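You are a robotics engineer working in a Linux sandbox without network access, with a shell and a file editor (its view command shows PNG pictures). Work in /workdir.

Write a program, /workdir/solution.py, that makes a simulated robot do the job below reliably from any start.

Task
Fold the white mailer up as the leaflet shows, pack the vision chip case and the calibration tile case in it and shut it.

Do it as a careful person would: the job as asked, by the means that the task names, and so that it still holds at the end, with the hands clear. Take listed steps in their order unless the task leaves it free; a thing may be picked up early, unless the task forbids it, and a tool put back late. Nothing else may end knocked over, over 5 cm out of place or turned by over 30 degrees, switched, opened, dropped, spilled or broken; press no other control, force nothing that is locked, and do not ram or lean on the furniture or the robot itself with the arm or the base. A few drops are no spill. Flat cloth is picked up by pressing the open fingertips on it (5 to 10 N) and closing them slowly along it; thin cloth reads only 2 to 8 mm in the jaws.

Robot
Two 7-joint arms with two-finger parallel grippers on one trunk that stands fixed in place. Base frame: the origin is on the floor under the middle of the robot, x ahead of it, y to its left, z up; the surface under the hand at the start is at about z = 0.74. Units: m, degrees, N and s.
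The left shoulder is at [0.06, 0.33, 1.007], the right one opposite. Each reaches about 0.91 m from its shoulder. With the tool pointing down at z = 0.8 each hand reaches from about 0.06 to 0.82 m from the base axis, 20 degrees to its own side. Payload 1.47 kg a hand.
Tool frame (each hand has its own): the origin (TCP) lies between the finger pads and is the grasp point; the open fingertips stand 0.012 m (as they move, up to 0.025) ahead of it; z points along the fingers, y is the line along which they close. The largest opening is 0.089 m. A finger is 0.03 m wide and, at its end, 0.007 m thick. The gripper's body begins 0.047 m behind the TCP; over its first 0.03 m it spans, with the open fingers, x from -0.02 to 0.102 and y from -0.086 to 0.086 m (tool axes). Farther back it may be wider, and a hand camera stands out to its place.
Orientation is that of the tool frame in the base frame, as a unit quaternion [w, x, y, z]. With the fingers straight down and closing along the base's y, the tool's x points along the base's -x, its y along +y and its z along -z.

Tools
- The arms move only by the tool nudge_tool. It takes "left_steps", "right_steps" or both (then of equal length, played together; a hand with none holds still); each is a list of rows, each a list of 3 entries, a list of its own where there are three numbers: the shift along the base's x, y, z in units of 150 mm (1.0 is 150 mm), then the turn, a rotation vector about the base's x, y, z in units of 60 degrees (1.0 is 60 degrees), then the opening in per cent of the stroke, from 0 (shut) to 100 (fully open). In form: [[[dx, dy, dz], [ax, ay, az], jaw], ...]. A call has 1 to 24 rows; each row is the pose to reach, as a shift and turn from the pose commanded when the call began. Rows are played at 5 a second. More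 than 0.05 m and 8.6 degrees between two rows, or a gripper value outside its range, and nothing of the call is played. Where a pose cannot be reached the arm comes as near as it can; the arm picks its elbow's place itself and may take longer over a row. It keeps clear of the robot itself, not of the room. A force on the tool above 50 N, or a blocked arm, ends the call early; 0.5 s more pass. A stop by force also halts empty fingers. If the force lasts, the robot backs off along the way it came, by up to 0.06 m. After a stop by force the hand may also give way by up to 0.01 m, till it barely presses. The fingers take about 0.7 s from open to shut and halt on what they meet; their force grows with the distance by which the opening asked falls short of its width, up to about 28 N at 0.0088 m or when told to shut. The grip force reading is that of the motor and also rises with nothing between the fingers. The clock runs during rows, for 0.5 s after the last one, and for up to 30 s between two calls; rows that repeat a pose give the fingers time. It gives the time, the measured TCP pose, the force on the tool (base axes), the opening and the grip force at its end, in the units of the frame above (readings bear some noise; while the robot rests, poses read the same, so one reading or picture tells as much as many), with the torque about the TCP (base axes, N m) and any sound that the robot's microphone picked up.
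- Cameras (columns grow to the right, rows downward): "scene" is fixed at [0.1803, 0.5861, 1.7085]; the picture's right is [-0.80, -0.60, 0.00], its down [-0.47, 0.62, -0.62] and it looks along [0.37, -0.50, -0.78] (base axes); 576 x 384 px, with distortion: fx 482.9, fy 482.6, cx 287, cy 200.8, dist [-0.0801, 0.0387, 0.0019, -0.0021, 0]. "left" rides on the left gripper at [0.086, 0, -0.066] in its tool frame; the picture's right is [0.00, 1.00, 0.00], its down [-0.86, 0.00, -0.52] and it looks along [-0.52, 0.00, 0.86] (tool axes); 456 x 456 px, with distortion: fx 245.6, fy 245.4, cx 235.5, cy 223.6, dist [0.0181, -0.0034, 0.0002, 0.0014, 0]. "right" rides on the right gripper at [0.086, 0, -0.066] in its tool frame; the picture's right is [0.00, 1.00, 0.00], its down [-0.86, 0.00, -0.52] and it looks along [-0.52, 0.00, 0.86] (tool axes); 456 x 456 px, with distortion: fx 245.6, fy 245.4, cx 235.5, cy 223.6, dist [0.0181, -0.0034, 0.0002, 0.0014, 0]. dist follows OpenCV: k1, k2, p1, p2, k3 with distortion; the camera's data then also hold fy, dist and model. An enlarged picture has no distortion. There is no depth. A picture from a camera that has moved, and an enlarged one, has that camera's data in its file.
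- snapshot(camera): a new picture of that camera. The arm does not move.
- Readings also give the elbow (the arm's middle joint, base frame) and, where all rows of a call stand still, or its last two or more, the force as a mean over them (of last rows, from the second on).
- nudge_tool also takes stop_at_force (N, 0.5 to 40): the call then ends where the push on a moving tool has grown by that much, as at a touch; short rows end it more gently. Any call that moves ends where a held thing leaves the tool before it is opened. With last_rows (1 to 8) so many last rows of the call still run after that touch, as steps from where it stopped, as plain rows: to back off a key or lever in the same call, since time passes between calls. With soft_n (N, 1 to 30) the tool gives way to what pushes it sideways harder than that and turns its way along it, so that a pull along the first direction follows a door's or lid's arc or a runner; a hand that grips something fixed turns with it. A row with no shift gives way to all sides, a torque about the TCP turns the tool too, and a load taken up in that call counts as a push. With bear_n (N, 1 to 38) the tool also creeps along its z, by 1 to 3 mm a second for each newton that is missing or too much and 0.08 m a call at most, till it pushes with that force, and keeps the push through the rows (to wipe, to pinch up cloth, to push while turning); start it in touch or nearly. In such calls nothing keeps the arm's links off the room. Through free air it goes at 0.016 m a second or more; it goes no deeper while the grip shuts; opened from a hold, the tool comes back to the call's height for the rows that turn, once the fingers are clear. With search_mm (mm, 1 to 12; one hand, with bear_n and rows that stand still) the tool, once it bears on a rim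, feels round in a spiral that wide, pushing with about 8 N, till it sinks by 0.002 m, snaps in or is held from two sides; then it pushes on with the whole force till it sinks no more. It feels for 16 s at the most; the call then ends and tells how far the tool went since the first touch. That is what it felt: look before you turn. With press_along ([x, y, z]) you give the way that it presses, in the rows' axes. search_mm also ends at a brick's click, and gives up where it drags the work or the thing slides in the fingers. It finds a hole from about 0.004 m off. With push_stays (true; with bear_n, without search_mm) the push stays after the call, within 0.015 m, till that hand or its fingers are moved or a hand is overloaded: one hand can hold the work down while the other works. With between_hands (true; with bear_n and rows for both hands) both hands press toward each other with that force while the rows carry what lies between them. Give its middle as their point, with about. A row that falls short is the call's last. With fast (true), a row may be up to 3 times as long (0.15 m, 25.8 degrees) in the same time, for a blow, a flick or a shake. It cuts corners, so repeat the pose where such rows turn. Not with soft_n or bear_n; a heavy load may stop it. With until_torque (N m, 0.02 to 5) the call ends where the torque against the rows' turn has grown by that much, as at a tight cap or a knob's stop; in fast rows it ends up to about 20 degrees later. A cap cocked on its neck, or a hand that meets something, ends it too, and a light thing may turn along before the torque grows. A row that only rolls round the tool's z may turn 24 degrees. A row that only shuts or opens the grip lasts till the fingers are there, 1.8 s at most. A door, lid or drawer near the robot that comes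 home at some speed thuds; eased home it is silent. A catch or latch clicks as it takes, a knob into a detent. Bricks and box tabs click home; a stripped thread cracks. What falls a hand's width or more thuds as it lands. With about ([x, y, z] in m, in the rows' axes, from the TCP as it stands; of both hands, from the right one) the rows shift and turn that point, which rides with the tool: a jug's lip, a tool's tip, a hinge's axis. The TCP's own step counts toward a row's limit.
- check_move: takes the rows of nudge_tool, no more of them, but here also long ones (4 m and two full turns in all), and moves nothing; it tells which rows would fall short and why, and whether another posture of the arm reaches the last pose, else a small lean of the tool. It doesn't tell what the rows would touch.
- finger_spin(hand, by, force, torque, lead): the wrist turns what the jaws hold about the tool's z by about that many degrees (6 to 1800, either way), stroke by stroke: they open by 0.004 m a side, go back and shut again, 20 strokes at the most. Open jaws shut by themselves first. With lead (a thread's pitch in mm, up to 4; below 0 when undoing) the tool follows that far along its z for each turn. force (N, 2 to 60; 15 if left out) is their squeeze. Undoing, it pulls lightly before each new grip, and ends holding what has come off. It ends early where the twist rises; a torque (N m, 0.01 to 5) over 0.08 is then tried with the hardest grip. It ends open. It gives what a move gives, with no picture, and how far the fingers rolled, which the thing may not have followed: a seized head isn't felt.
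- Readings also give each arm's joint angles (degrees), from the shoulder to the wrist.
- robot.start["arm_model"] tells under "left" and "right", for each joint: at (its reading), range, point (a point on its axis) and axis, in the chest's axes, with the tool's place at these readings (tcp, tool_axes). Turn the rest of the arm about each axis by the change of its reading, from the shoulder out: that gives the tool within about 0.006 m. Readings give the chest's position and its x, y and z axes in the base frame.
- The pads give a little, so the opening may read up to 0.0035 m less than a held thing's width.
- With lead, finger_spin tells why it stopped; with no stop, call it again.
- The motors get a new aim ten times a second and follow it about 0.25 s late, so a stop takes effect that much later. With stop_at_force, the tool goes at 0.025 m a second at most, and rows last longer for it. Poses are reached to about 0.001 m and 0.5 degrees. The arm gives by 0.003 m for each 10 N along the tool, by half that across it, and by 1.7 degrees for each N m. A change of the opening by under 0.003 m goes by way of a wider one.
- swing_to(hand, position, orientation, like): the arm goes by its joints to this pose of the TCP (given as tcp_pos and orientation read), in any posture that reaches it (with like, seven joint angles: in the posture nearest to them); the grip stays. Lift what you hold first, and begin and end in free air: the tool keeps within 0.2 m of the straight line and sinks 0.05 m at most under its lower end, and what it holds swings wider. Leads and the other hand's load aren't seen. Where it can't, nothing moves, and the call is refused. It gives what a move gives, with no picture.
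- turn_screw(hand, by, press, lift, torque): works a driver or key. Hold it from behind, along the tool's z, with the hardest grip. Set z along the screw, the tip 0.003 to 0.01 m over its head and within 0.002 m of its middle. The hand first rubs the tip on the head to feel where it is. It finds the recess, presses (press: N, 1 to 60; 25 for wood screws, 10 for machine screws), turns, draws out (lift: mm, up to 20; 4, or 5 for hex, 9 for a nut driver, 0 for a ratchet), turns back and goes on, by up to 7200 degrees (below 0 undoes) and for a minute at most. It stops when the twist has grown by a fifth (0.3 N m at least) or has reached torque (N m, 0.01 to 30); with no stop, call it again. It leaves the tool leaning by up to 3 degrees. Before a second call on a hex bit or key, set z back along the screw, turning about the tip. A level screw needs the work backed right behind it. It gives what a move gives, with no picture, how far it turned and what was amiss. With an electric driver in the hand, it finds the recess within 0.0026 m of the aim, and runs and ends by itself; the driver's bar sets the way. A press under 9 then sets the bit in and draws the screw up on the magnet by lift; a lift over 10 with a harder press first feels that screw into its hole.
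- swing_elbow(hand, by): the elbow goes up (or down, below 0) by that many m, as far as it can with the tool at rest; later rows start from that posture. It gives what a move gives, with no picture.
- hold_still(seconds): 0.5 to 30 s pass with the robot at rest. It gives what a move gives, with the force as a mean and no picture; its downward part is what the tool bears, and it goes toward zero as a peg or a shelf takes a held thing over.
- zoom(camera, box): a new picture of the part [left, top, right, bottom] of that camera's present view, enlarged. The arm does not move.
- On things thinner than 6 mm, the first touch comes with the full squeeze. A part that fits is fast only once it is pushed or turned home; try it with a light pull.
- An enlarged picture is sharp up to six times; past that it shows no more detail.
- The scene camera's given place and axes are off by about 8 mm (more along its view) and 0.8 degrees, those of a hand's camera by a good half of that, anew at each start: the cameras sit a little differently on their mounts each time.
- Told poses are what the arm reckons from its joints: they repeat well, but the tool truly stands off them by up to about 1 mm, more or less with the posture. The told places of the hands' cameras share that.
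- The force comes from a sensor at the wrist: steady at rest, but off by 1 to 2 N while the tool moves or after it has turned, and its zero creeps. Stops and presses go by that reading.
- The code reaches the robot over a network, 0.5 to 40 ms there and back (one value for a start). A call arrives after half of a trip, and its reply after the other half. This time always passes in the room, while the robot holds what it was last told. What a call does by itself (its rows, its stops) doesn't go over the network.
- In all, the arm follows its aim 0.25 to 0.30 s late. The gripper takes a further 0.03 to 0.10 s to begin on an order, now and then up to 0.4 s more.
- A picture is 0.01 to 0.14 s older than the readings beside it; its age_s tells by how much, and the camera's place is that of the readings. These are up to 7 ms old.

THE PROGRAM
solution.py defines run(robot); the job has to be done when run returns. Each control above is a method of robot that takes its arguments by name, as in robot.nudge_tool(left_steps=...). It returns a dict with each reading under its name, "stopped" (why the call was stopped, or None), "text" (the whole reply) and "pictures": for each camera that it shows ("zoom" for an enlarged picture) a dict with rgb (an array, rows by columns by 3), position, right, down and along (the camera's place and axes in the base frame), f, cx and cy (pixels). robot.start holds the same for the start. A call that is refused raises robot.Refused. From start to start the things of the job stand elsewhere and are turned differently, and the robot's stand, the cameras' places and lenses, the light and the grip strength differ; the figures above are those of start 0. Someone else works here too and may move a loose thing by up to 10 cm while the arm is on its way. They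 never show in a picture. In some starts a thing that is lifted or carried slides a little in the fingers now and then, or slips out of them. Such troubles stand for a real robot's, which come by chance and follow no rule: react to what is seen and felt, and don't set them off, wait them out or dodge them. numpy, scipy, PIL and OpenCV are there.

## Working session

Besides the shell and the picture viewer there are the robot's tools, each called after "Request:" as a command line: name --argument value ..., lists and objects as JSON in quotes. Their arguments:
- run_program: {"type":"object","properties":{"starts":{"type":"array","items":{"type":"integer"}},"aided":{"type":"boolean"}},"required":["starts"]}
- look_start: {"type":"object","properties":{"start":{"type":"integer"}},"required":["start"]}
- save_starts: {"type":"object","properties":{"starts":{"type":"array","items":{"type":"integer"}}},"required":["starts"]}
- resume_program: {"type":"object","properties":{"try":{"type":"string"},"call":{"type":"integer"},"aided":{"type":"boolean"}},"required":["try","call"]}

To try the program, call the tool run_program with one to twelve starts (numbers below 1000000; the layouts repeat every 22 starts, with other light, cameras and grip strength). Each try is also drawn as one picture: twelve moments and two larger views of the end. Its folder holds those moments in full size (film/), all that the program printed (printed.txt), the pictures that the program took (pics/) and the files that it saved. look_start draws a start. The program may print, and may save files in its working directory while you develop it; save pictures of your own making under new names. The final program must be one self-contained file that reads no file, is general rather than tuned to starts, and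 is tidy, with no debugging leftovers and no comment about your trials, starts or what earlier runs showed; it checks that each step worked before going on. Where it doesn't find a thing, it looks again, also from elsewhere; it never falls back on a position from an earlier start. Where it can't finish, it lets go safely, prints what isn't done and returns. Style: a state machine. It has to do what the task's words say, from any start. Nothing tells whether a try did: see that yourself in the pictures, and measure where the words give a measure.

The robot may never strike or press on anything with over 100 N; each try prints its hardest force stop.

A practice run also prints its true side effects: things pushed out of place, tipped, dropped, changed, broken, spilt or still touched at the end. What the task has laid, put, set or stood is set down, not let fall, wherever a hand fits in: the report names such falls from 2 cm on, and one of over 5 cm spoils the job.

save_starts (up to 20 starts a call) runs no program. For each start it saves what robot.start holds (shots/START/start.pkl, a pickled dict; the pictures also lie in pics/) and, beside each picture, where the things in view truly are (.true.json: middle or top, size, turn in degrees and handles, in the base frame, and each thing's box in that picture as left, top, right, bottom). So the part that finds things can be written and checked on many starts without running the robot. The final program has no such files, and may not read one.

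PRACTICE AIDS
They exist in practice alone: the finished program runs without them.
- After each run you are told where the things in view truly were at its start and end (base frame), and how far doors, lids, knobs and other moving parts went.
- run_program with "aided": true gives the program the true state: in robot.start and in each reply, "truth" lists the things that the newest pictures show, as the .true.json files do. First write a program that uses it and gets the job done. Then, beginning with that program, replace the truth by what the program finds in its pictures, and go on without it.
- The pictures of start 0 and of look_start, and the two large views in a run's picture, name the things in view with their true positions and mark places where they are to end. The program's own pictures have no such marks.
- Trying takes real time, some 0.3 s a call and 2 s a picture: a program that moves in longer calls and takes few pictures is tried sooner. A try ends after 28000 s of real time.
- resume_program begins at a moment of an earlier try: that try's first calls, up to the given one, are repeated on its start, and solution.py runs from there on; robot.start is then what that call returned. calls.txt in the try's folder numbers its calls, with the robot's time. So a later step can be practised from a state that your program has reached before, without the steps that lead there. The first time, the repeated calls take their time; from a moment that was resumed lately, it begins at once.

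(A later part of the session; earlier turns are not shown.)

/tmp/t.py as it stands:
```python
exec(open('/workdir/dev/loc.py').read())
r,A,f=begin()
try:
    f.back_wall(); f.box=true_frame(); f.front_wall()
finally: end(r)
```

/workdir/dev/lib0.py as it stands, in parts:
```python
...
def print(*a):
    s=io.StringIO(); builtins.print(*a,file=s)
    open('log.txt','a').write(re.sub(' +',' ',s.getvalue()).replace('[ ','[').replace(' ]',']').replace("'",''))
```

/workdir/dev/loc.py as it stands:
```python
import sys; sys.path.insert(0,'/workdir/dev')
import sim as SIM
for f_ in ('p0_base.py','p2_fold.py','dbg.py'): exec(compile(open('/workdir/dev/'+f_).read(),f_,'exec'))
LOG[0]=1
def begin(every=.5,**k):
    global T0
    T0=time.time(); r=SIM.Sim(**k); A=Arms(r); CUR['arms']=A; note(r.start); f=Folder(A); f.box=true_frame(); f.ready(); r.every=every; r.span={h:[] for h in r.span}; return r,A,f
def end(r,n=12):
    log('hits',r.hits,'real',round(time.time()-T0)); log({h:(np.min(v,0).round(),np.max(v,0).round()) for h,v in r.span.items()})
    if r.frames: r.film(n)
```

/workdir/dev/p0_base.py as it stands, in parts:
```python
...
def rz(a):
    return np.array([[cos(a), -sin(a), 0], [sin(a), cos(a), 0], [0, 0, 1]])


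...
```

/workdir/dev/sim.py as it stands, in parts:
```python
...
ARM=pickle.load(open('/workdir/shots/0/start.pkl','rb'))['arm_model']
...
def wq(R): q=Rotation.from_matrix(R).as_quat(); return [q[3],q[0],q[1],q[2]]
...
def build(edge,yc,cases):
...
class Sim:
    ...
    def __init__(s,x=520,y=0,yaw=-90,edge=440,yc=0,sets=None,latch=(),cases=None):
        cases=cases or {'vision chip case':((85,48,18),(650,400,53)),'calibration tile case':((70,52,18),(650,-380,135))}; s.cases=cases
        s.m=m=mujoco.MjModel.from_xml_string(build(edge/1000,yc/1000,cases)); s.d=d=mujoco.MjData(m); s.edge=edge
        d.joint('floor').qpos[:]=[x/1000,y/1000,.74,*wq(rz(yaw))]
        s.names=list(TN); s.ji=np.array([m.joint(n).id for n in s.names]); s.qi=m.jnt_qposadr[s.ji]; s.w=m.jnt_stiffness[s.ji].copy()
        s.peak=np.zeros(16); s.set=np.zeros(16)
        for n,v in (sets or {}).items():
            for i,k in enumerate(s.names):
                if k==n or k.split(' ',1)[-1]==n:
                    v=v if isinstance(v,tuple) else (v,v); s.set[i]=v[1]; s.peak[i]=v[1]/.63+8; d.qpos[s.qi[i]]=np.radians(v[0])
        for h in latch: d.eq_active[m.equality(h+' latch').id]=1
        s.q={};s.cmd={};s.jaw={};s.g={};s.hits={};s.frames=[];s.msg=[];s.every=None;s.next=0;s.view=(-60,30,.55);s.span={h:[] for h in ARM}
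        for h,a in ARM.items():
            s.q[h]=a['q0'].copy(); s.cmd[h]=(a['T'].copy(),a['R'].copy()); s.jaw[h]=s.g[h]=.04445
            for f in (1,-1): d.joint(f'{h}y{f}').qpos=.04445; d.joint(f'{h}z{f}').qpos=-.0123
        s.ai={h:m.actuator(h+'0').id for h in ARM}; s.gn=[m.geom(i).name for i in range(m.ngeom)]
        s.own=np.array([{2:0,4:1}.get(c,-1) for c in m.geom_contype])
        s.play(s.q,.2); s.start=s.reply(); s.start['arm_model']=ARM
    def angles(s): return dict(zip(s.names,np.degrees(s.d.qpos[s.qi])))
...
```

View /workdir/view/a.png

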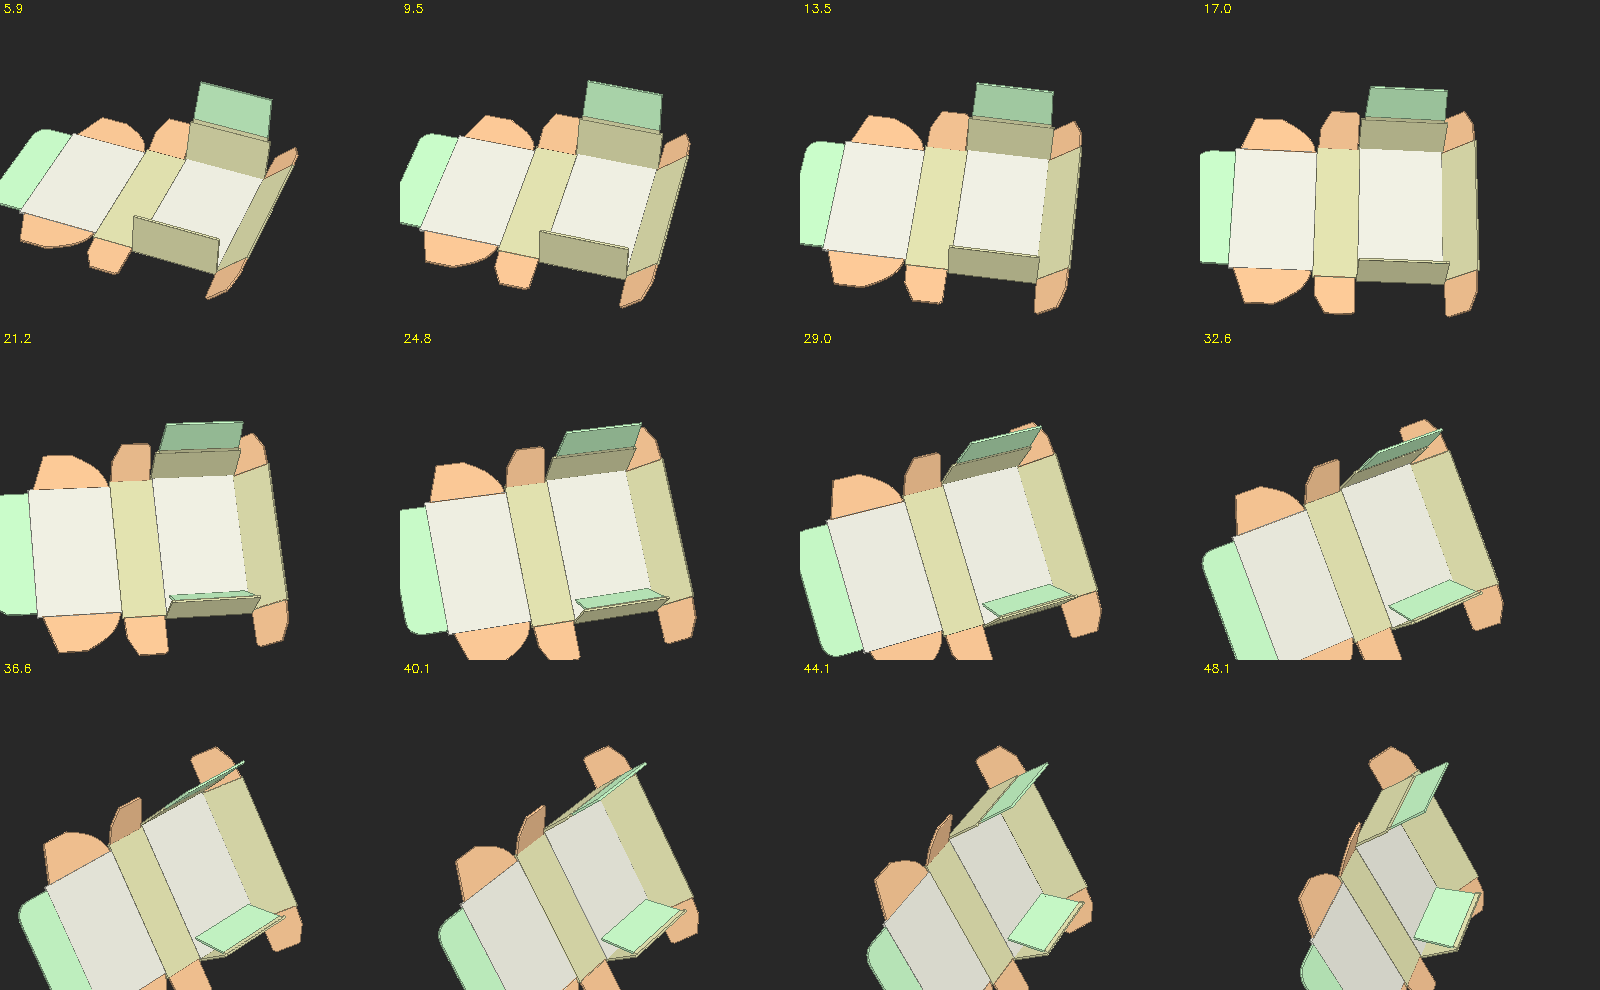

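```bash
cd /workdir; ls; ls dev; wc -l dev/*.py
```

```text
MUJOCO_LOG.TXT
__pycache__
dev
lg.sh
mk.sh
pics
runs
shots
solution.py
start0
view
cam.py
dbg.py
e1.py
e2.py
e3.py
e4.py
e5.py
e6.py
e7.py
lib0.py
loc.py
p0_base.py
p2_fold.py
sim.py
tile.py
   22 dev/cam.py
   31 dev/dbg.py
   25 dev/e1.py
   15 dev/e2.py
   21 dev/e3.py
   25 dev/e4.py
   33 dev/e5.py
   39 dev/e6.py
   34 dev/e7.py
   92 dev/lib0.py
   10 dev/loc.py
  227 dev/p0_base.py
   74 dev/p2_fold.py
  183 dev/sim.py
   14 dev/tile.py
  845 total
```

```bash
cd /workdir; cat dev/p0_base.py
```

```text
"""Folds a roll-end mailer from its flat blank, packs two cases in it and shuts it.

Lengths are in mm and angles in degrees. The mailer's frame lies on the table under the middle of
its floor, with x to its right side wall and y to its lid. It is folded with its front to the robot.
"""
from collections import namedtuple

import cv2
import numpy as np
from scipy.spatial.transform import Rotation

# ---------------------------------------------------------------- geometry

LEFT, RIGHT = -1, 1
HAND = {LEFT: "left", RIGHT: "right"}
TABLE_Z = 740.0
STROKE = 88.9

Pose = namedtuple("Pose", "p R jaw")


def vec(*values):
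    return np.array(values, float)


def sin(angle):
    return np.sin(np.radians(angle))


def cos(angle):
    return np.cos(np.radians(angle))


def wrap(angle, period=360.0):
    return (angle + period / 2) % period - period / 2


def rx(a):
    return np.array([[1, 0, 0], [0, cos(a), -sin(a)], [0, sin(a), cos(a)]])


def ry(a):
    return np.array([[cos(a), 0, sin(a)], [0, 1, 0], [-sin(a), 0, cos(a)]])


def rz(a):
    return np.array([[cos(a), -sin(a), 0], [sin(a), cos(a), 0], [0, 0, 1]])


def turn_between(start, end):
    return Rotation.from_matrix(end @ start.T).as_rotvec(degrees=True)


def blend(a, b, share):
    turn = Rotation.from_rotvec(share * turn_between(a.R, b.R), degrees=True).as_matrix()
    return Pose(a.p + share * (b.p - a.p), turn @ a.R, a.jaw + share * (b.jaw - a.jaw))


def down(heading=0.0):
    """The tool pointing straight down, with its camera on the side of this heading."""
    return rz(heading) @ np.diag([1.0, -1.0, -1.0])


def tip_reach(jaw):
    """How far the fingertips stand ahead of the TCP: they swing on 55 mm links."""
    return np.sqrt(55.0 ** 2 - (jaw / 2 - 9.5) ** 2) - 29.9 - 0.5 * jaw / STROKE


def tip_pose(point, R, jaw=0.0, finger=0):
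    """The pose with the middle of the fingertips, or one pad's end (finger = +-1), at a point."""
    return Pose(np.asarray(point, float) - R @ vec(0, finger * jaw / 2, tip_reach(jaw)), R, jaw)


class Frame:
    """A place and heading on the table."""

    def __init__(self, x, y, yaw):
        self.x, self.y, self.yaw = float(x), float(y), float(wrap(yaw))
        self.origin, self.R = vec(x, y, TABLE_Z), rz(yaw)

    def world(self, points):
        return np.asarray(points, float) @ self.R.T + self.origin

    def local(self, points):
        return (np.asarray(points, float) - self.origin) @ self.R

    def pose(self, side, point, R, jaw=0.0, finger=0):
        """A tip_pose given for the right half of this frame, mirrored for the left."""
        local = tip_pose(point, R, jaw, finger)
        mirror = np.diag([side, 1.0, 1.0])
        return Pose(self.world(mirror @ local.p), self.R @ mirror @ R @ np.diag([1.0, side, 1.0]), jaw)


class Trouble(Exception):
    """A step did not work."""


# ---------------------------------------------------------------- arms

class Arms:
    """Moves the hands through poses and keeps track of what was last commanded."""

    def __init__(self, robot):
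        self.robot = robot
        self.reply = robot.start
        self.aim = {side: self.measured(side) for side in HAND}
        self.heard = ""

    def measured(self, side):
        name = HAND[side]
        w, x, y, z = self.reply[name + "_orientation"]
        return Pose(1000 * vec(*self.reply[name + "_tcp_pos"]), Rotation.from_quat([x, y, z, w]).as_matrix(),
                    min(STROKE, 1000 * self.reply[name + "_grip_width"]))

    def tip(self, side, finger=0):
        p, R, jaw = self.measured(side)
        return p + R @ vec(0, finger * jaw / 2, tip_reach(jaw))

    def force(self, side):
        return vec(*self.reply[HAND[side] + "_wrist_force"])

    def take(self, reply):
        self.reply = reply
        self.heard += reply["text"]

    def wait(self, seconds):
        self.take(self.robot.hold_still(seconds=seconds))

    def swing(self, side, pose, like):
        x, y, z, w = Rotation.from_matrix(pose.R).as_quat().tolist()
        self.take(self.robot.swing_to(hand=HAND[side], position=(pose.p / 1000).tolist(),
                                      orientation=[w, x, y, z], like=[float(a) for a in like]))
        self.aim[side] = pose._replace(jaw=self.aim[side].jaw)
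        if self.reply["stopped"]:
            self.aim[side] = self.measured(side)
            raise Trouble(f"the {HAND[side]} arm was stopped: {self.reply['stopped']}")

    def go(self, side, *path, **options):
        return self.move({side: path}, **options)

    def move(self, paths, step=40.0, turn=8.0, touch=None):
        """Plays the hands' paths together, in rows of at most this step and turn.

        With touch (N) it ends at a touch and tells whether there was one.
        """
        rows = self.rows(paths, step, turn)
        options = {"stop_at_force": touch} if touch else {}
        for first in range(0, len(rows), 24):
            part = rows[first:first + 24]
            steps = {HAND[side] + "_steps": [self.relative(side, row[side]) for row in part] for side in paths}
            self.take(self.robot.nudge_tool(**steps, **options))
            if not self.reply["stopped"]:
                self.aim.update(part[-1])
            elif touch and "as much as was asked" in self.reply["text"]:
                for side in paths:
                    self.aim[side] = self.nearest_on(side, [self.aim[side]] + [row[side] for row in part])
                return True
            else:
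                self.aim = {side: self.measured(side)._replace(jaw=self.aim[side].jaw) for side in HAND}
                raise Trouble(f"a move was stopped: {self.reply['stopped']}")
        return False

    def rows(self, paths, step, turn):
        rows, last = [], {side: self.aim[side] for side in paths}
        for index in range(max(len(path) for path in paths.values())):
            goal = {side: path[min(index, len(path) - 1)] for side, path in paths.items()}
            need = max(max(np.linalg.norm(goal[side].p - last[side].p) / step,
                           np.linalg.norm(turn_between(last[side].R, goal[side].R)) / turn) for side in paths)
            count = max(1, int(np.ceil(need - 1e-6)))
            rows += [{side: blend(last[side], goal[side], i / count) for side in paths} for i in range(1, count + 1)]
            last = goal
        return rows

    def relative(self, side, pose):
        start = self.aim[side]
        return [((pose.p - start.p) / 150).tolist(), (turn_between(start.R, pose.R) / 60).tolist(),
                float(np.clip(100 * pose.jaw / STROKE, 0, 100))]

    def nearest_on(self, side, path):
        here = self.measured(side).p
        near = []
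        for a, b in zip(path, path[1:]):
            along = b.p - a.p
            near.append(blend(a, b, np.clip((here - a.p) @ along / max(along @ along, 1e-9), 0, 1)))
        return min(near, key=lambda pose: np.linalg.norm(pose.p - here))


# ---------------------------------------------------------------- the mailer's shape

CARD = 3.0
Panel = namedtuple("Panel", "parent pivot axis outline")


def blank_panels():
    """Each panel of the flat blank: its parent, a point and the direction of its crease, its outline."""
    def whole(half):
        return half + [(-x, y) for x, y in reversed(half)]

    ear = [(100, 62.2), (150, 62.2), (153.8, 66.2), (153.8, 102), (129, 116), (100, 118)]
    panels = {
        "floor": (None, (0, 0), (1, 0), whole([(103.2, -59), (103.2, 59)])),
        "front": ("floor", (0, -59), (-1, 0), whole([(100.7, -120), (100.7, -59)])),
        "back": ("floor", (0, 59), (1, 0), whole([(100.7, 59), (100.7, 120)])),
        "lid": ("back", (0, 120), (1, 0), whole([(92.5, 120), (92.5, 235)])),
        "tuck": ("lid", (0, 235), (1, 0),
                 whole([(87, 235), (87, 267), (85.5, 276), (81, 283), (74, 287.5), (65, 289)])),
    }
    for side, name in HAND.items():
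        half = {
            "front ear": ("front", 100, [(x, -y) for x, y in reversed(ear)]),
            "back ear": ("back", 100, ear),
            "outer": ("floor", 103.2, [(103.2, -60.5), (164.4, -60.5), (164.4, 60.5), (103.2, 60.5)]),
            "top": (name + " outer", 164.4, [(164.4, -56), (171, -56), (171, 56), (164.4, 56)]),
            "inner": (name + " top", 171, [(171, -56), (229.2, -53), (229.2, 53), (171, 56)]),
            "wing": ("lid", 92, [(92, 122.5), (100, 124), (109, 128), (118, 134.5), (126, 143), (134, 155),
                                 (143, 171.5), (143, 210), (92, 228)]),
        }
        for part, (parent, crease, outline) in half.items():
            panels[f"{name} {part}"] = (parent, (side * crease, 0), (0, -side),
                                        [(side * x, y) for x, y in outline][::side])
    return {name: Panel(parent, vec(*pivot, CARD / 2), vec(*axis, 0), vec(*[(x, y, CARD / 2) for x, y in outline]))
            for name, (parent, pivot, axis, outline) in panels.items()}


PANELS = blank_panels()
```

```bash
cd /workdir; cat dev/p2_fold.py; cat dev/dbg.py; cat dev/cam.py; cat mk.sh lg.sh; cat dev/tile.py
```

```text
# ---------------------------------------------------------------- folding

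def on_panel(angle, along, off=CARD / 2):
    """(outward, up) from a crease to a point on the outside of a panel that is raised by an angle."""
    return along * cos(angle) + off * sin(angle), along * sin(angle) - off * cos(angle)


class Folder:
    """The hand movements that fold the mailer, which lies in self.box."""

    SET_TIME = 5.0

    def __init__(self, arms):
        self.arms = arms
        self.box = None

    def ready(self):
        for side in (RIGHT, LEFT):
            self.arms.swing(side, Pose(vec(480, -side * 250, 1000), down(0), STROKE), [10, 0, 0, 100, 0, 80, 10])

    def hold_down(self, side, x, y, R, force=22.0):
        """Presses the floor onto the table with the shut fingertips."""
        arms = self.arms
        touch = CARD + 15 * abs(R[2, 0]) + 4 * abs(R[2, 1])
        arms.go(side, self.box.pose(side, (x, y, touch + 4), R))
        free = arms.force(side)
        pose = self.box.pose(side, (x, y, touch - force / 2.2), R)
        arms.go(side, pose._replace(p=pose.p - vec(0.2 * force, 0, 0)), step=5)
        return (arms.force(side) - free)[2]

    def back_wall(self):
        arms, box = self.arms, self.box
        slant = rx(45) @ down()

        def lifter(angle, along, jaw=40.0):
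            out, up = on_panel(angle, along)
            R = rx(np.interp(angle, [0, 20, 70, 100], [-5, -12, -12, 0])) @ ry(np.interp(angle, [3, 40], [0, 15])) \
                @ down(np.interp(angle, [5, 60], [-19.5, 0]))
            return box.pose(RIGHT, (112, 59 + out, 0.5 + up), R, jaw, -1)

        arms.move({LEFT: [box.pose(LEFT, (40, -35, 90), slant), box.pose(LEFT, (0, -35, 20), slant)],
                   RIGHT: [lifted(lifter(0, 170, 70), 80), lifted(lifter(0, 170, 70), 8)]})
        self.hold_down(LEFT, 0, -35, slant); show('hold')
        arms.go(RIGHT, lifter(0, 170, 70), lifter(0, 158, 70), step=3); show('edge')
        arms.go(RIGHT, lifter(2.5, 158, 70), step=3); show('up')
        arms.go(RIGHT, lifter(2.5, 167, 70), lifter(0, 167, 70), lifter(0, 158, 70), step=3); show('again')
        for a in (8, 16, 30, 50, 70, 90, 115, 140):
            arms.go(RIGHT, *[lifter(b, np.interp(b, [0, 30, 60, 100], [158, 157, 155, 145])) for b in np.linspace(getattr(self,'a',0), a, 4)[1:]], step=15); show(a); self.a=a
        arms.wait(self.SET_TIME)
        arms.go(RIGHT, *[lifter(b, 145) for b in range(130, 69, -10)], lifted(lifter(70, 145), 40), step=25); show('rest')

    def front_wall(self):
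        arms, box = self.arms, self.box
        slant = ry(25) @ down()

        def lifter(angle, along=50.0):
            out, up = on_panel(angle, along)
            return box.pose(RIGHT, (40, -59 - out, CARD / 2 + up), rx(15) @ down(), 34, 1)

        start = box.pose(RIGHT, (40, -132, 30), rx(15) @ down(), 70, 1)
        arms.move({LEFT: [lifted(arms.aim[LEFT], 30), box.pose(LEFT, (45, 0, 30), slant)],
                   RIGHT: [box.pose(RIGHT, (210, 110, 200), down(), 34), box.pose(RIGHT, (210, -60, 150), down(), 70)]})
        arms.go(RIGHT, lifted(start, 40), start)
        self.hold_down(LEFT, 45, 8, slant, 25); show('hold')
        arms.go(RIGHT, lifted(start, -38), lifter(-8, 58)._replace(), step=10); show('edge')
        arms.go(RIGHT, *[lifter(a, np.interp(a, [0, 30], [56, 50])) for a in range(0, 61, 10)]); show(60)
        arms.go(RIGHT, *[lifter(a) for a in range(70, 161, 10)]); show(160)
        arms.wait(self.SET_TIME)
        arms.go(RIGHT, *[lifter(a) for a in range(145, 69, -15)], lifted(lifter(70), 40)); show('rest')


def lifted(pose, by):
    return pose._replace(p=pose.p + vec(0, 0, by))


# ---- development only
import io,re,time,pickle
np.set_printoptions(precision=1,suppress=True,linewidth=250)
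TRUTH={}; LOG=[None]; CUR={}
SHORT={'front wall':'front','back wall':'back','lid':'lid','tuck flap':'tuck'}
for s_ in ('left','right'):
    for k_,v_ in {'front ear':'front ear','back ear':'back ear','outer':'outer wall','top':'wall top','inner':'inner wall','wing':'lid wing'}.items(): SHORT[f'{s_} {v_}']=f'{s_} {k_}'
def log(*a):
    s=io.StringIO(); print(*a,file=s); t=re.sub(' +',' ',s.getvalue()).replace('[ ','[').replace(' ]',']').replace("'",'').replace('. ',' ').replace('.]',']')
    if LOG[0]: print(t,end='')
    else: open('log.txt','a').write(t)
def note(r):
    for t in r.get('truth') or []:
        n=t['name'].replace('white mailer ',''); TRUTH[SHORT.get(n,n)]=dict(t,at=r.get('clock',CUR.get('clock')))
    CUR['clock']=r.get('clock',CUR.get('clock'))
_take=Arms.take
def take(self,r):
    _take(self,r); note(r)
    e=[l for l in r['text'].split('\n') if l and not l.startswith(('clock','left_','right_','chest','left joints','right joints','stops so','hardest')) and 'as much as was asked' not in l and 'mean' not in l]
    if e: log('  !',r['clock'],[x[:150] for x in e])
Arms.take=take
def true_frame():
    m=TRUTH['white mailer']; return Frame(m['centre'][0]*1000,m['centre'][1]*1000,m['yaw'])
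def show(tag='',*keys):
    A=CUR['arms']
    if 'white mailer' not in TRUTH:
        F=CUR['job'].box; log(tag,A.reply['clock'],*[f"{HAND[s][0]}{F.local(A.tip(s)).round()}w{A.measured(s).jaw:.0f} F{(A.force(s)@F.R).round(1)}" for s in HAND]); return
    F=true_frame(); m=TRUTH['white mailer']
    ang=' '.join((''.join(w[0] for w in n.split()) if ' ' in n else n)+f"={t['now']:.0f}"+('?' if t['at']!=CUR['clock'] else '') for n,t in sorted(TRUTH.items()) if 'now' in t and abs(t['now'])>1.5 and (not keys or any(k in n for k in keys)))
    log(tag,A.reply['clock'],*[f"{HAND[s][0]}{F.local(A.tip(s)).round()}w{A.measured(s).jaw:.0f} F{(A.force(s)@F.R).round(1)}" for s in HAND],f"@{F.x:.0f},{F.y:.0f},{F.yaw:.0f}"+(f" tilt{m['tilt']}" if m['tilt'] else '')+('?' if m['at']!=CUR['clock'] else ''),ang)
import numpy as np,cv2,pickle,json
def project(pic,P):
    d=np.asarray(P,float)-pic['position']
    z=d@pic['along']; x=d@pic['right']/z; y=d@pic['down']/z
    k1,k2,p1,p2,k3=pic.get('dist',np.zeros(5)); r=np.minimum(x*x+y*y,2.5); g=1+r*(k1+r*(k2+r*k3))
    u=x*g+2*p1*x*y+p2*(r+2*x*x); v=y*g+p1*(r+2*y*y)+2*p2*x*y
    o=np.stack([pic['f']*u+pic['cx'],pic.get('fy',pic['f'])*v+pic['cy']],-1); o[z<0.01]=-1e4
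    return o
def ray(pic,uv):
    K=np.array([[pic['f'],0,pic['cx']],[0,pic.get('fy',pic['f']),pic['cy']],[0,0,1]])
    n=cv2.undistortPoints(np.array(uv,float).reshape(-1,1,2),K,np.array(pic.get('dist',np.zeros(5)),float)).reshape(-1,2)
    return n[:,:1]*pic['right']+n[:,1:]*pic['down']+pic['along']
def hit(pic,uv,z):
    d=ray(pic,uv); return pic['position']+d*((z-pic['position'][2])/d[:,2:])
def ortho(pic,o,u,v,w,h):
    X,Y=np.meshgrid(np.arange(w),np.arange(h)); uv=project(pic,o+X[...,None]*u+Y[...,None]*v).astype(np.float32)
    return cv2.remap(pic['rgb'],uv[...,0],uv[...,1],cv2.INTER_CUBIC)
def start(s):
    T={}
    for c in ['scene','left','right']:
        for t in json.load(open(f'/workdir/shots/{s}/pics/000_{c}.true.json'))['things']: T[t['name']]=t
    return pickle.load(open(f'/workdir/shots/{s}/start.pkl','rb')),T
#!/bin/bash
cd /workdir/dev; cat "$@" > ../solution.py; python3 -m py_compile ../solution.py; date
#!/bin/bash
cd /workdir; date; d=$(ls -d runs/* | tail -1); echo $d; cut -c1-${1:-230} $d/log.txt
import sys,pickle,numpy as np
from PIL import Image
cols=int(sys.argv[1]); w=int(sys.argv[2])
ims=[]
for f in sys.argv[3:]:
    im=Image.fromarray(pickle.load(open(f,'rb'))['pic']['rgb']) if f.endswith('pkl') else Image.open(f).convert('RGB')
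    im=im.resize((w,int(im.height*w/im.width)),Image.LANCZOS)
    from PIL import ImageDraw
    ImageDraw.Draw(im).text((3,3),f.split('/')[-1][:-4],fill=(255,255,0))
    ims.append(im)
h=max(i.height for i in ims); rows=-(-len(ims)//cols)
o=Image.new('RGB',(w*min(cols,len(ims)),h*rows))
for k,i in enumerate(ims): o.paste(i,(w*(k%cols),h*(k//cols)))
o.save('/workdir/view/a.png')
```

View /workdir/start0/pics/000_scene.png

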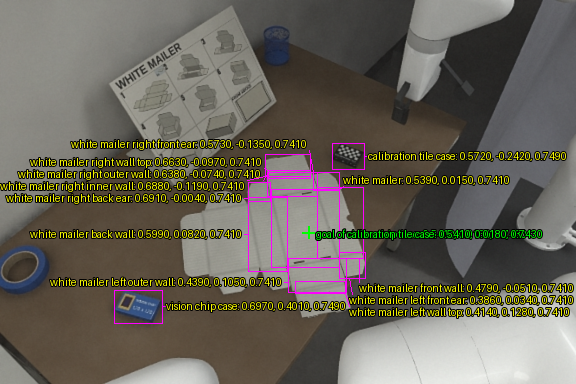

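```bash
cd /workdir; cat > /tmp/d.py <<'E'
import sys; sys.path.insert(0,'/workdir/dev')
from sim import *
m=mujoco.MjModel.from_xml_string(build(.44,0,{})); d=mujoco.MjData(m)
d.joint('floor').qpos[:]=[.52,0,.74,*wq(rz(-90))]
for h,a in ARM.items():
    i=m.actuator(h+'0').id; d.ctrl[i:i+7]=a['q0']
np.set_printoptions(precision=3,suppress=True,linewidth=200)
print(m.body_mass[-17:])
for k in range(12):
    mujoco.mj_step(m,d); print(d.ncon,d.qvel[22:].round(2),d.solver_niter[0])
    if k==0: print({(m.geom(a).name,m.geom(b).name,round(c,4)) for (a,b),c in zip(d.contact.geom,d.contact.dist)})
E
python3 /tmp/d.py
```

```text
[0.011 0.005 0.001 0.001 0.005 0.009 0.004 0.002 0.002 0.001 0.001 0.003 0.    0.003 0.003 0.    0.003]
0 [-0.    0.   -0.02 -0.    0.    0.   -0.   -0.   -0.    0.   -0.   -0.   -0.   -0.   -0.    0.   -0.    0.   -0.   -0.   -0.   -0.  ] 1
set()
0 [-0.    0.   -0.04 -0.    0.    0.   -0.   -0.   -0.    0.   -0.    0.   -0.   -0.   -0.   -0.   -0.   -0.   -0.   -0.   -0.   -0.  ] 1
68 [-0.    0.    0.01  0.    0.    0.   -0.    0.    0.   -0.   -0.   -0.    0.    0.    0.    0.    0.   -0.   -0.    0.   -0.   -0.  ] 1
68 [-0.    0.    0.01 -0.    0.    0.   -0.    0.    0.    0.   -0.   -0.    0.    0.    0.    0.    0.   -0.   -0.    0.   -0.   -0.  ] 1
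68 [-0.  0.  0. -0.  0.  0. -0.  0.  0.  0. -0. -0.  0.  0.  0.  0.  0. -0. -0.  0. -0. -0.] 1
68 [-0.  0.  0. -0.  0.  0. -0.  0.  0.  0. -0. -0.  0.  0.  0.  0. -0. -0. -0.  0. -0. -0.] 1
68 [-0.  0.  0. -0.  0.  0. -0.  0.  0.  0. -0. -0.  0.  0.  0.  0. -0. -0. -0.  0. -0. -0.] 1
68 [-0.  0.  0. -0.  0.  0. -0.  0.  0.  0. -0. -0.  0.  0.  0.  0. -0. -0. -0.  0. -0. -0.] 1
68 [-0.  0.  0. -0.  0.  0. -0.  0.  0.  0. -0.  0.  0.  0.  0.  0. -0. -0. -0.  0. -0. -0.] 1
68 [-0.  0.  0. -0.  0.  0. -0.  0.  0.  0. -0.  0.  0.  0.  0.  0. -0. -0. -0.  0. -0. -0.] 1
68 [-0.  0.  0. -0.  0.  0. -0.  0.  0.  0. -0.  0.  0.  0.  0.  0. -0. -0. -0.  0. -0. -0.] 1
68 [-0.  0.  0. -0.  0.  0. -0.  0.  0.  0. -0.  0.  0.  0.  0.  0. -0. -0. -0.  0. -0. -0.] 1
```

```bash
cd /workdir; cat > /tmp/d.py <<'E'
import sys; sys.path.insert(0,'/workdir/dev')
from sim import *
np.set_printoptions(precision=3,suppress=True,linewidth=200)
st=mujoco.mj_step
n=[0]
def step(m,d,k):
    for i in range(k):
        st(m,d); n[0]+=1
        if n[0]<14: print(d.ncon,abs(d.qvel[:22]).max().round(2),d.qvel[22:44].round(1),d.solver_niter[0], d.eq_active)
        if n[0]==1: print({(m.geom(a).name,m.geom(b).name,round(c,4)) for (a,b),c in zip(d.contact.geom,d.contact.dist)})
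mujoco.mj_step=step
s=Sim()
E
python3 /tmp/d.py 2>&1 | cut -c1-250
```

```text
WARNING: Nan, Inf or huge value in QACC at DOF 26. The simulation is unstable. Time = 0.0220.

0 0.01 [-0.  0. -0. -0.  0.  0. -0. -0. -0. -0. -0.  0.  0. -0. -0. -0.  0.  0.  0.  0.  0.  0.] 1 [ True  True  True  True  True  True  True  True]
set()
8 0.0 [-0. -0. -0. -0. -0. -0. -0. -0. -0. -0.  0.  0.  0. -0. -0. -0. -0. -0. -0. -0. -0. -0.] 2 [ True  True  True  True  True  True  True  True]
76 0.0 [-0.  0.  0.  0.  0.  0. -0.  0.  0. -0. -0. -0.  0.  0.  0.  0.  0. -0. -0.  0. -0. -0.] 1 [ True  True  True  True  True  True  True  True]
76 0.0 [-0.  0.  0. -0.  0.  0. -0.  0.  0.  0. -0. -0.  0.  0.  0.  0.  0. -0. -0.  0. -0. -0.] 1 [ True  True  True  True  True  True  True  True]
76 0.0 [-0.  0.  0. -0. -0.  0. -0.  0.  0.  0. -0. -0.  0.  0.  0.  0.  0. -0. -0.  0. -0. -0.] 1 [ True  True  True  True  True  True  True  True]
76 0.0 [-0.  -0.   0.  -0.  -0.  -0.  -0.  -0.  -0.  -0.   0.   0.   0.  -0.  -0.  -0.   0.1 -0.1 -0.1  0.2 -0.2 -0.2] 1 [ True  True  True  True  True  True  True  True]
72 0.0 [ -0.    0.    0.2  -0.2  -0.7  -0.   -1.1  -0.1  -0.3  -1.2   0.3   0.2   0.1  -0.2  -0.1  -0.3  48.9 -44.  -48.1  87.3 -80.6 -87. ] 1 [ True  True  True  True  True  True  True  True]
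14 0.0 [    0.      0.     -8.5     7.5     6.7     0.1    51.6     8.2    10.5    53.4   -13.9    -7.7     2.8     2.9     6.5     8.8  1078.7 -1005.3 -1070.8   588.2  -544.6  -580.5] 1 [ True  True  True  True  True  True  True  True]
28 0.0 [    1.2    -1.1     6.1   -52.7     1.3     6.3  -671.4     7.6    -6.4   202.7  -212.5    -5.    -10.6   -12.2     4.9    -2.9   656.5  -830.4 -1620.2   109.8   -30.7    16. ] 2 [ True  True  True  True  True  True  True  True]
27 0.0 [   -14.9    -32.5     53.5    568.6    808.3     26.9   2698.3   -239.6    480.    -946.3   -189.2     66.    -180.8     97.2   -201.9    764.2   1848.4  41423.8 -45969.5    774.3      6.6    -57.1] 2 [ True  True  True  True  True  True  Tru
21 0.0 [    977.1      39.2    2130.7    2375.6  -30090.4   -5355.7   10673.2   28932.4   40585.3  -13303.5   -2985.8    2115.2   -3193.     3631.5    -940.2     529.  -609629.7  997408.4  140474.5
  -16287.3   -6120.2    1309.2] 1 [ True  True  True  True  True  True  True  True]
0 14.48 [ 0.   0.  -0.2  1.  -0.1 -0.   9.1  0.   2.6 -0.2 -0.2 -0.   0.   0.   0.   3.1  3.5  5.8 -0.7  4.  -0.4 -0.2] 1 [ True  True  True  True  True  True False False]
8 19.17 [-0.   0.  -0.3  1.6 -0.2 -0.  15.   0.   4.9 -0.  -0.3  0.   0.   0.  -0.   5.8  6.5 10.3 -0.9  7.3 -0.5 -0.2] 1 [ True  True  True  True  True  True False False]
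```

```bash
cd /workdir; sed -i 's/        s.play(s.q,.2); s.start/        mujoco.mj_forward(m,d); s.play(s.q,.2); s.start/' dev/sim.py; python3 /tmp/t.py 2>&1 | cut -c1-220
```

```text
 ! 12.5 [force over 50 N]
hits {} real 2
{left: (array([-71., -54., 116., 138., -18., -12., 175]), array([-70., -50., 120., 139., -14., -10., 175])), right: (array([20., 69., -4., 40., 6., 75., 126]), array([20., 69., -4., 40., 6., 75., 126]))}
Traceback (most recent call last):
  File "/tmp/t.py", line 4, in <module>
    f.back_wall(); f.box=true_frame(); f.front_wall()
    ~~~~~~~~~~~^^
  File "p2_fold.py", line 43, in back_wall
  File "p2_fold.py", line 28, in hold_down
  File "p0_base.py", line 139, in go
  File "p0_base.py", line 160, in move
Trouble: a move was stopped: force over 50 N
```

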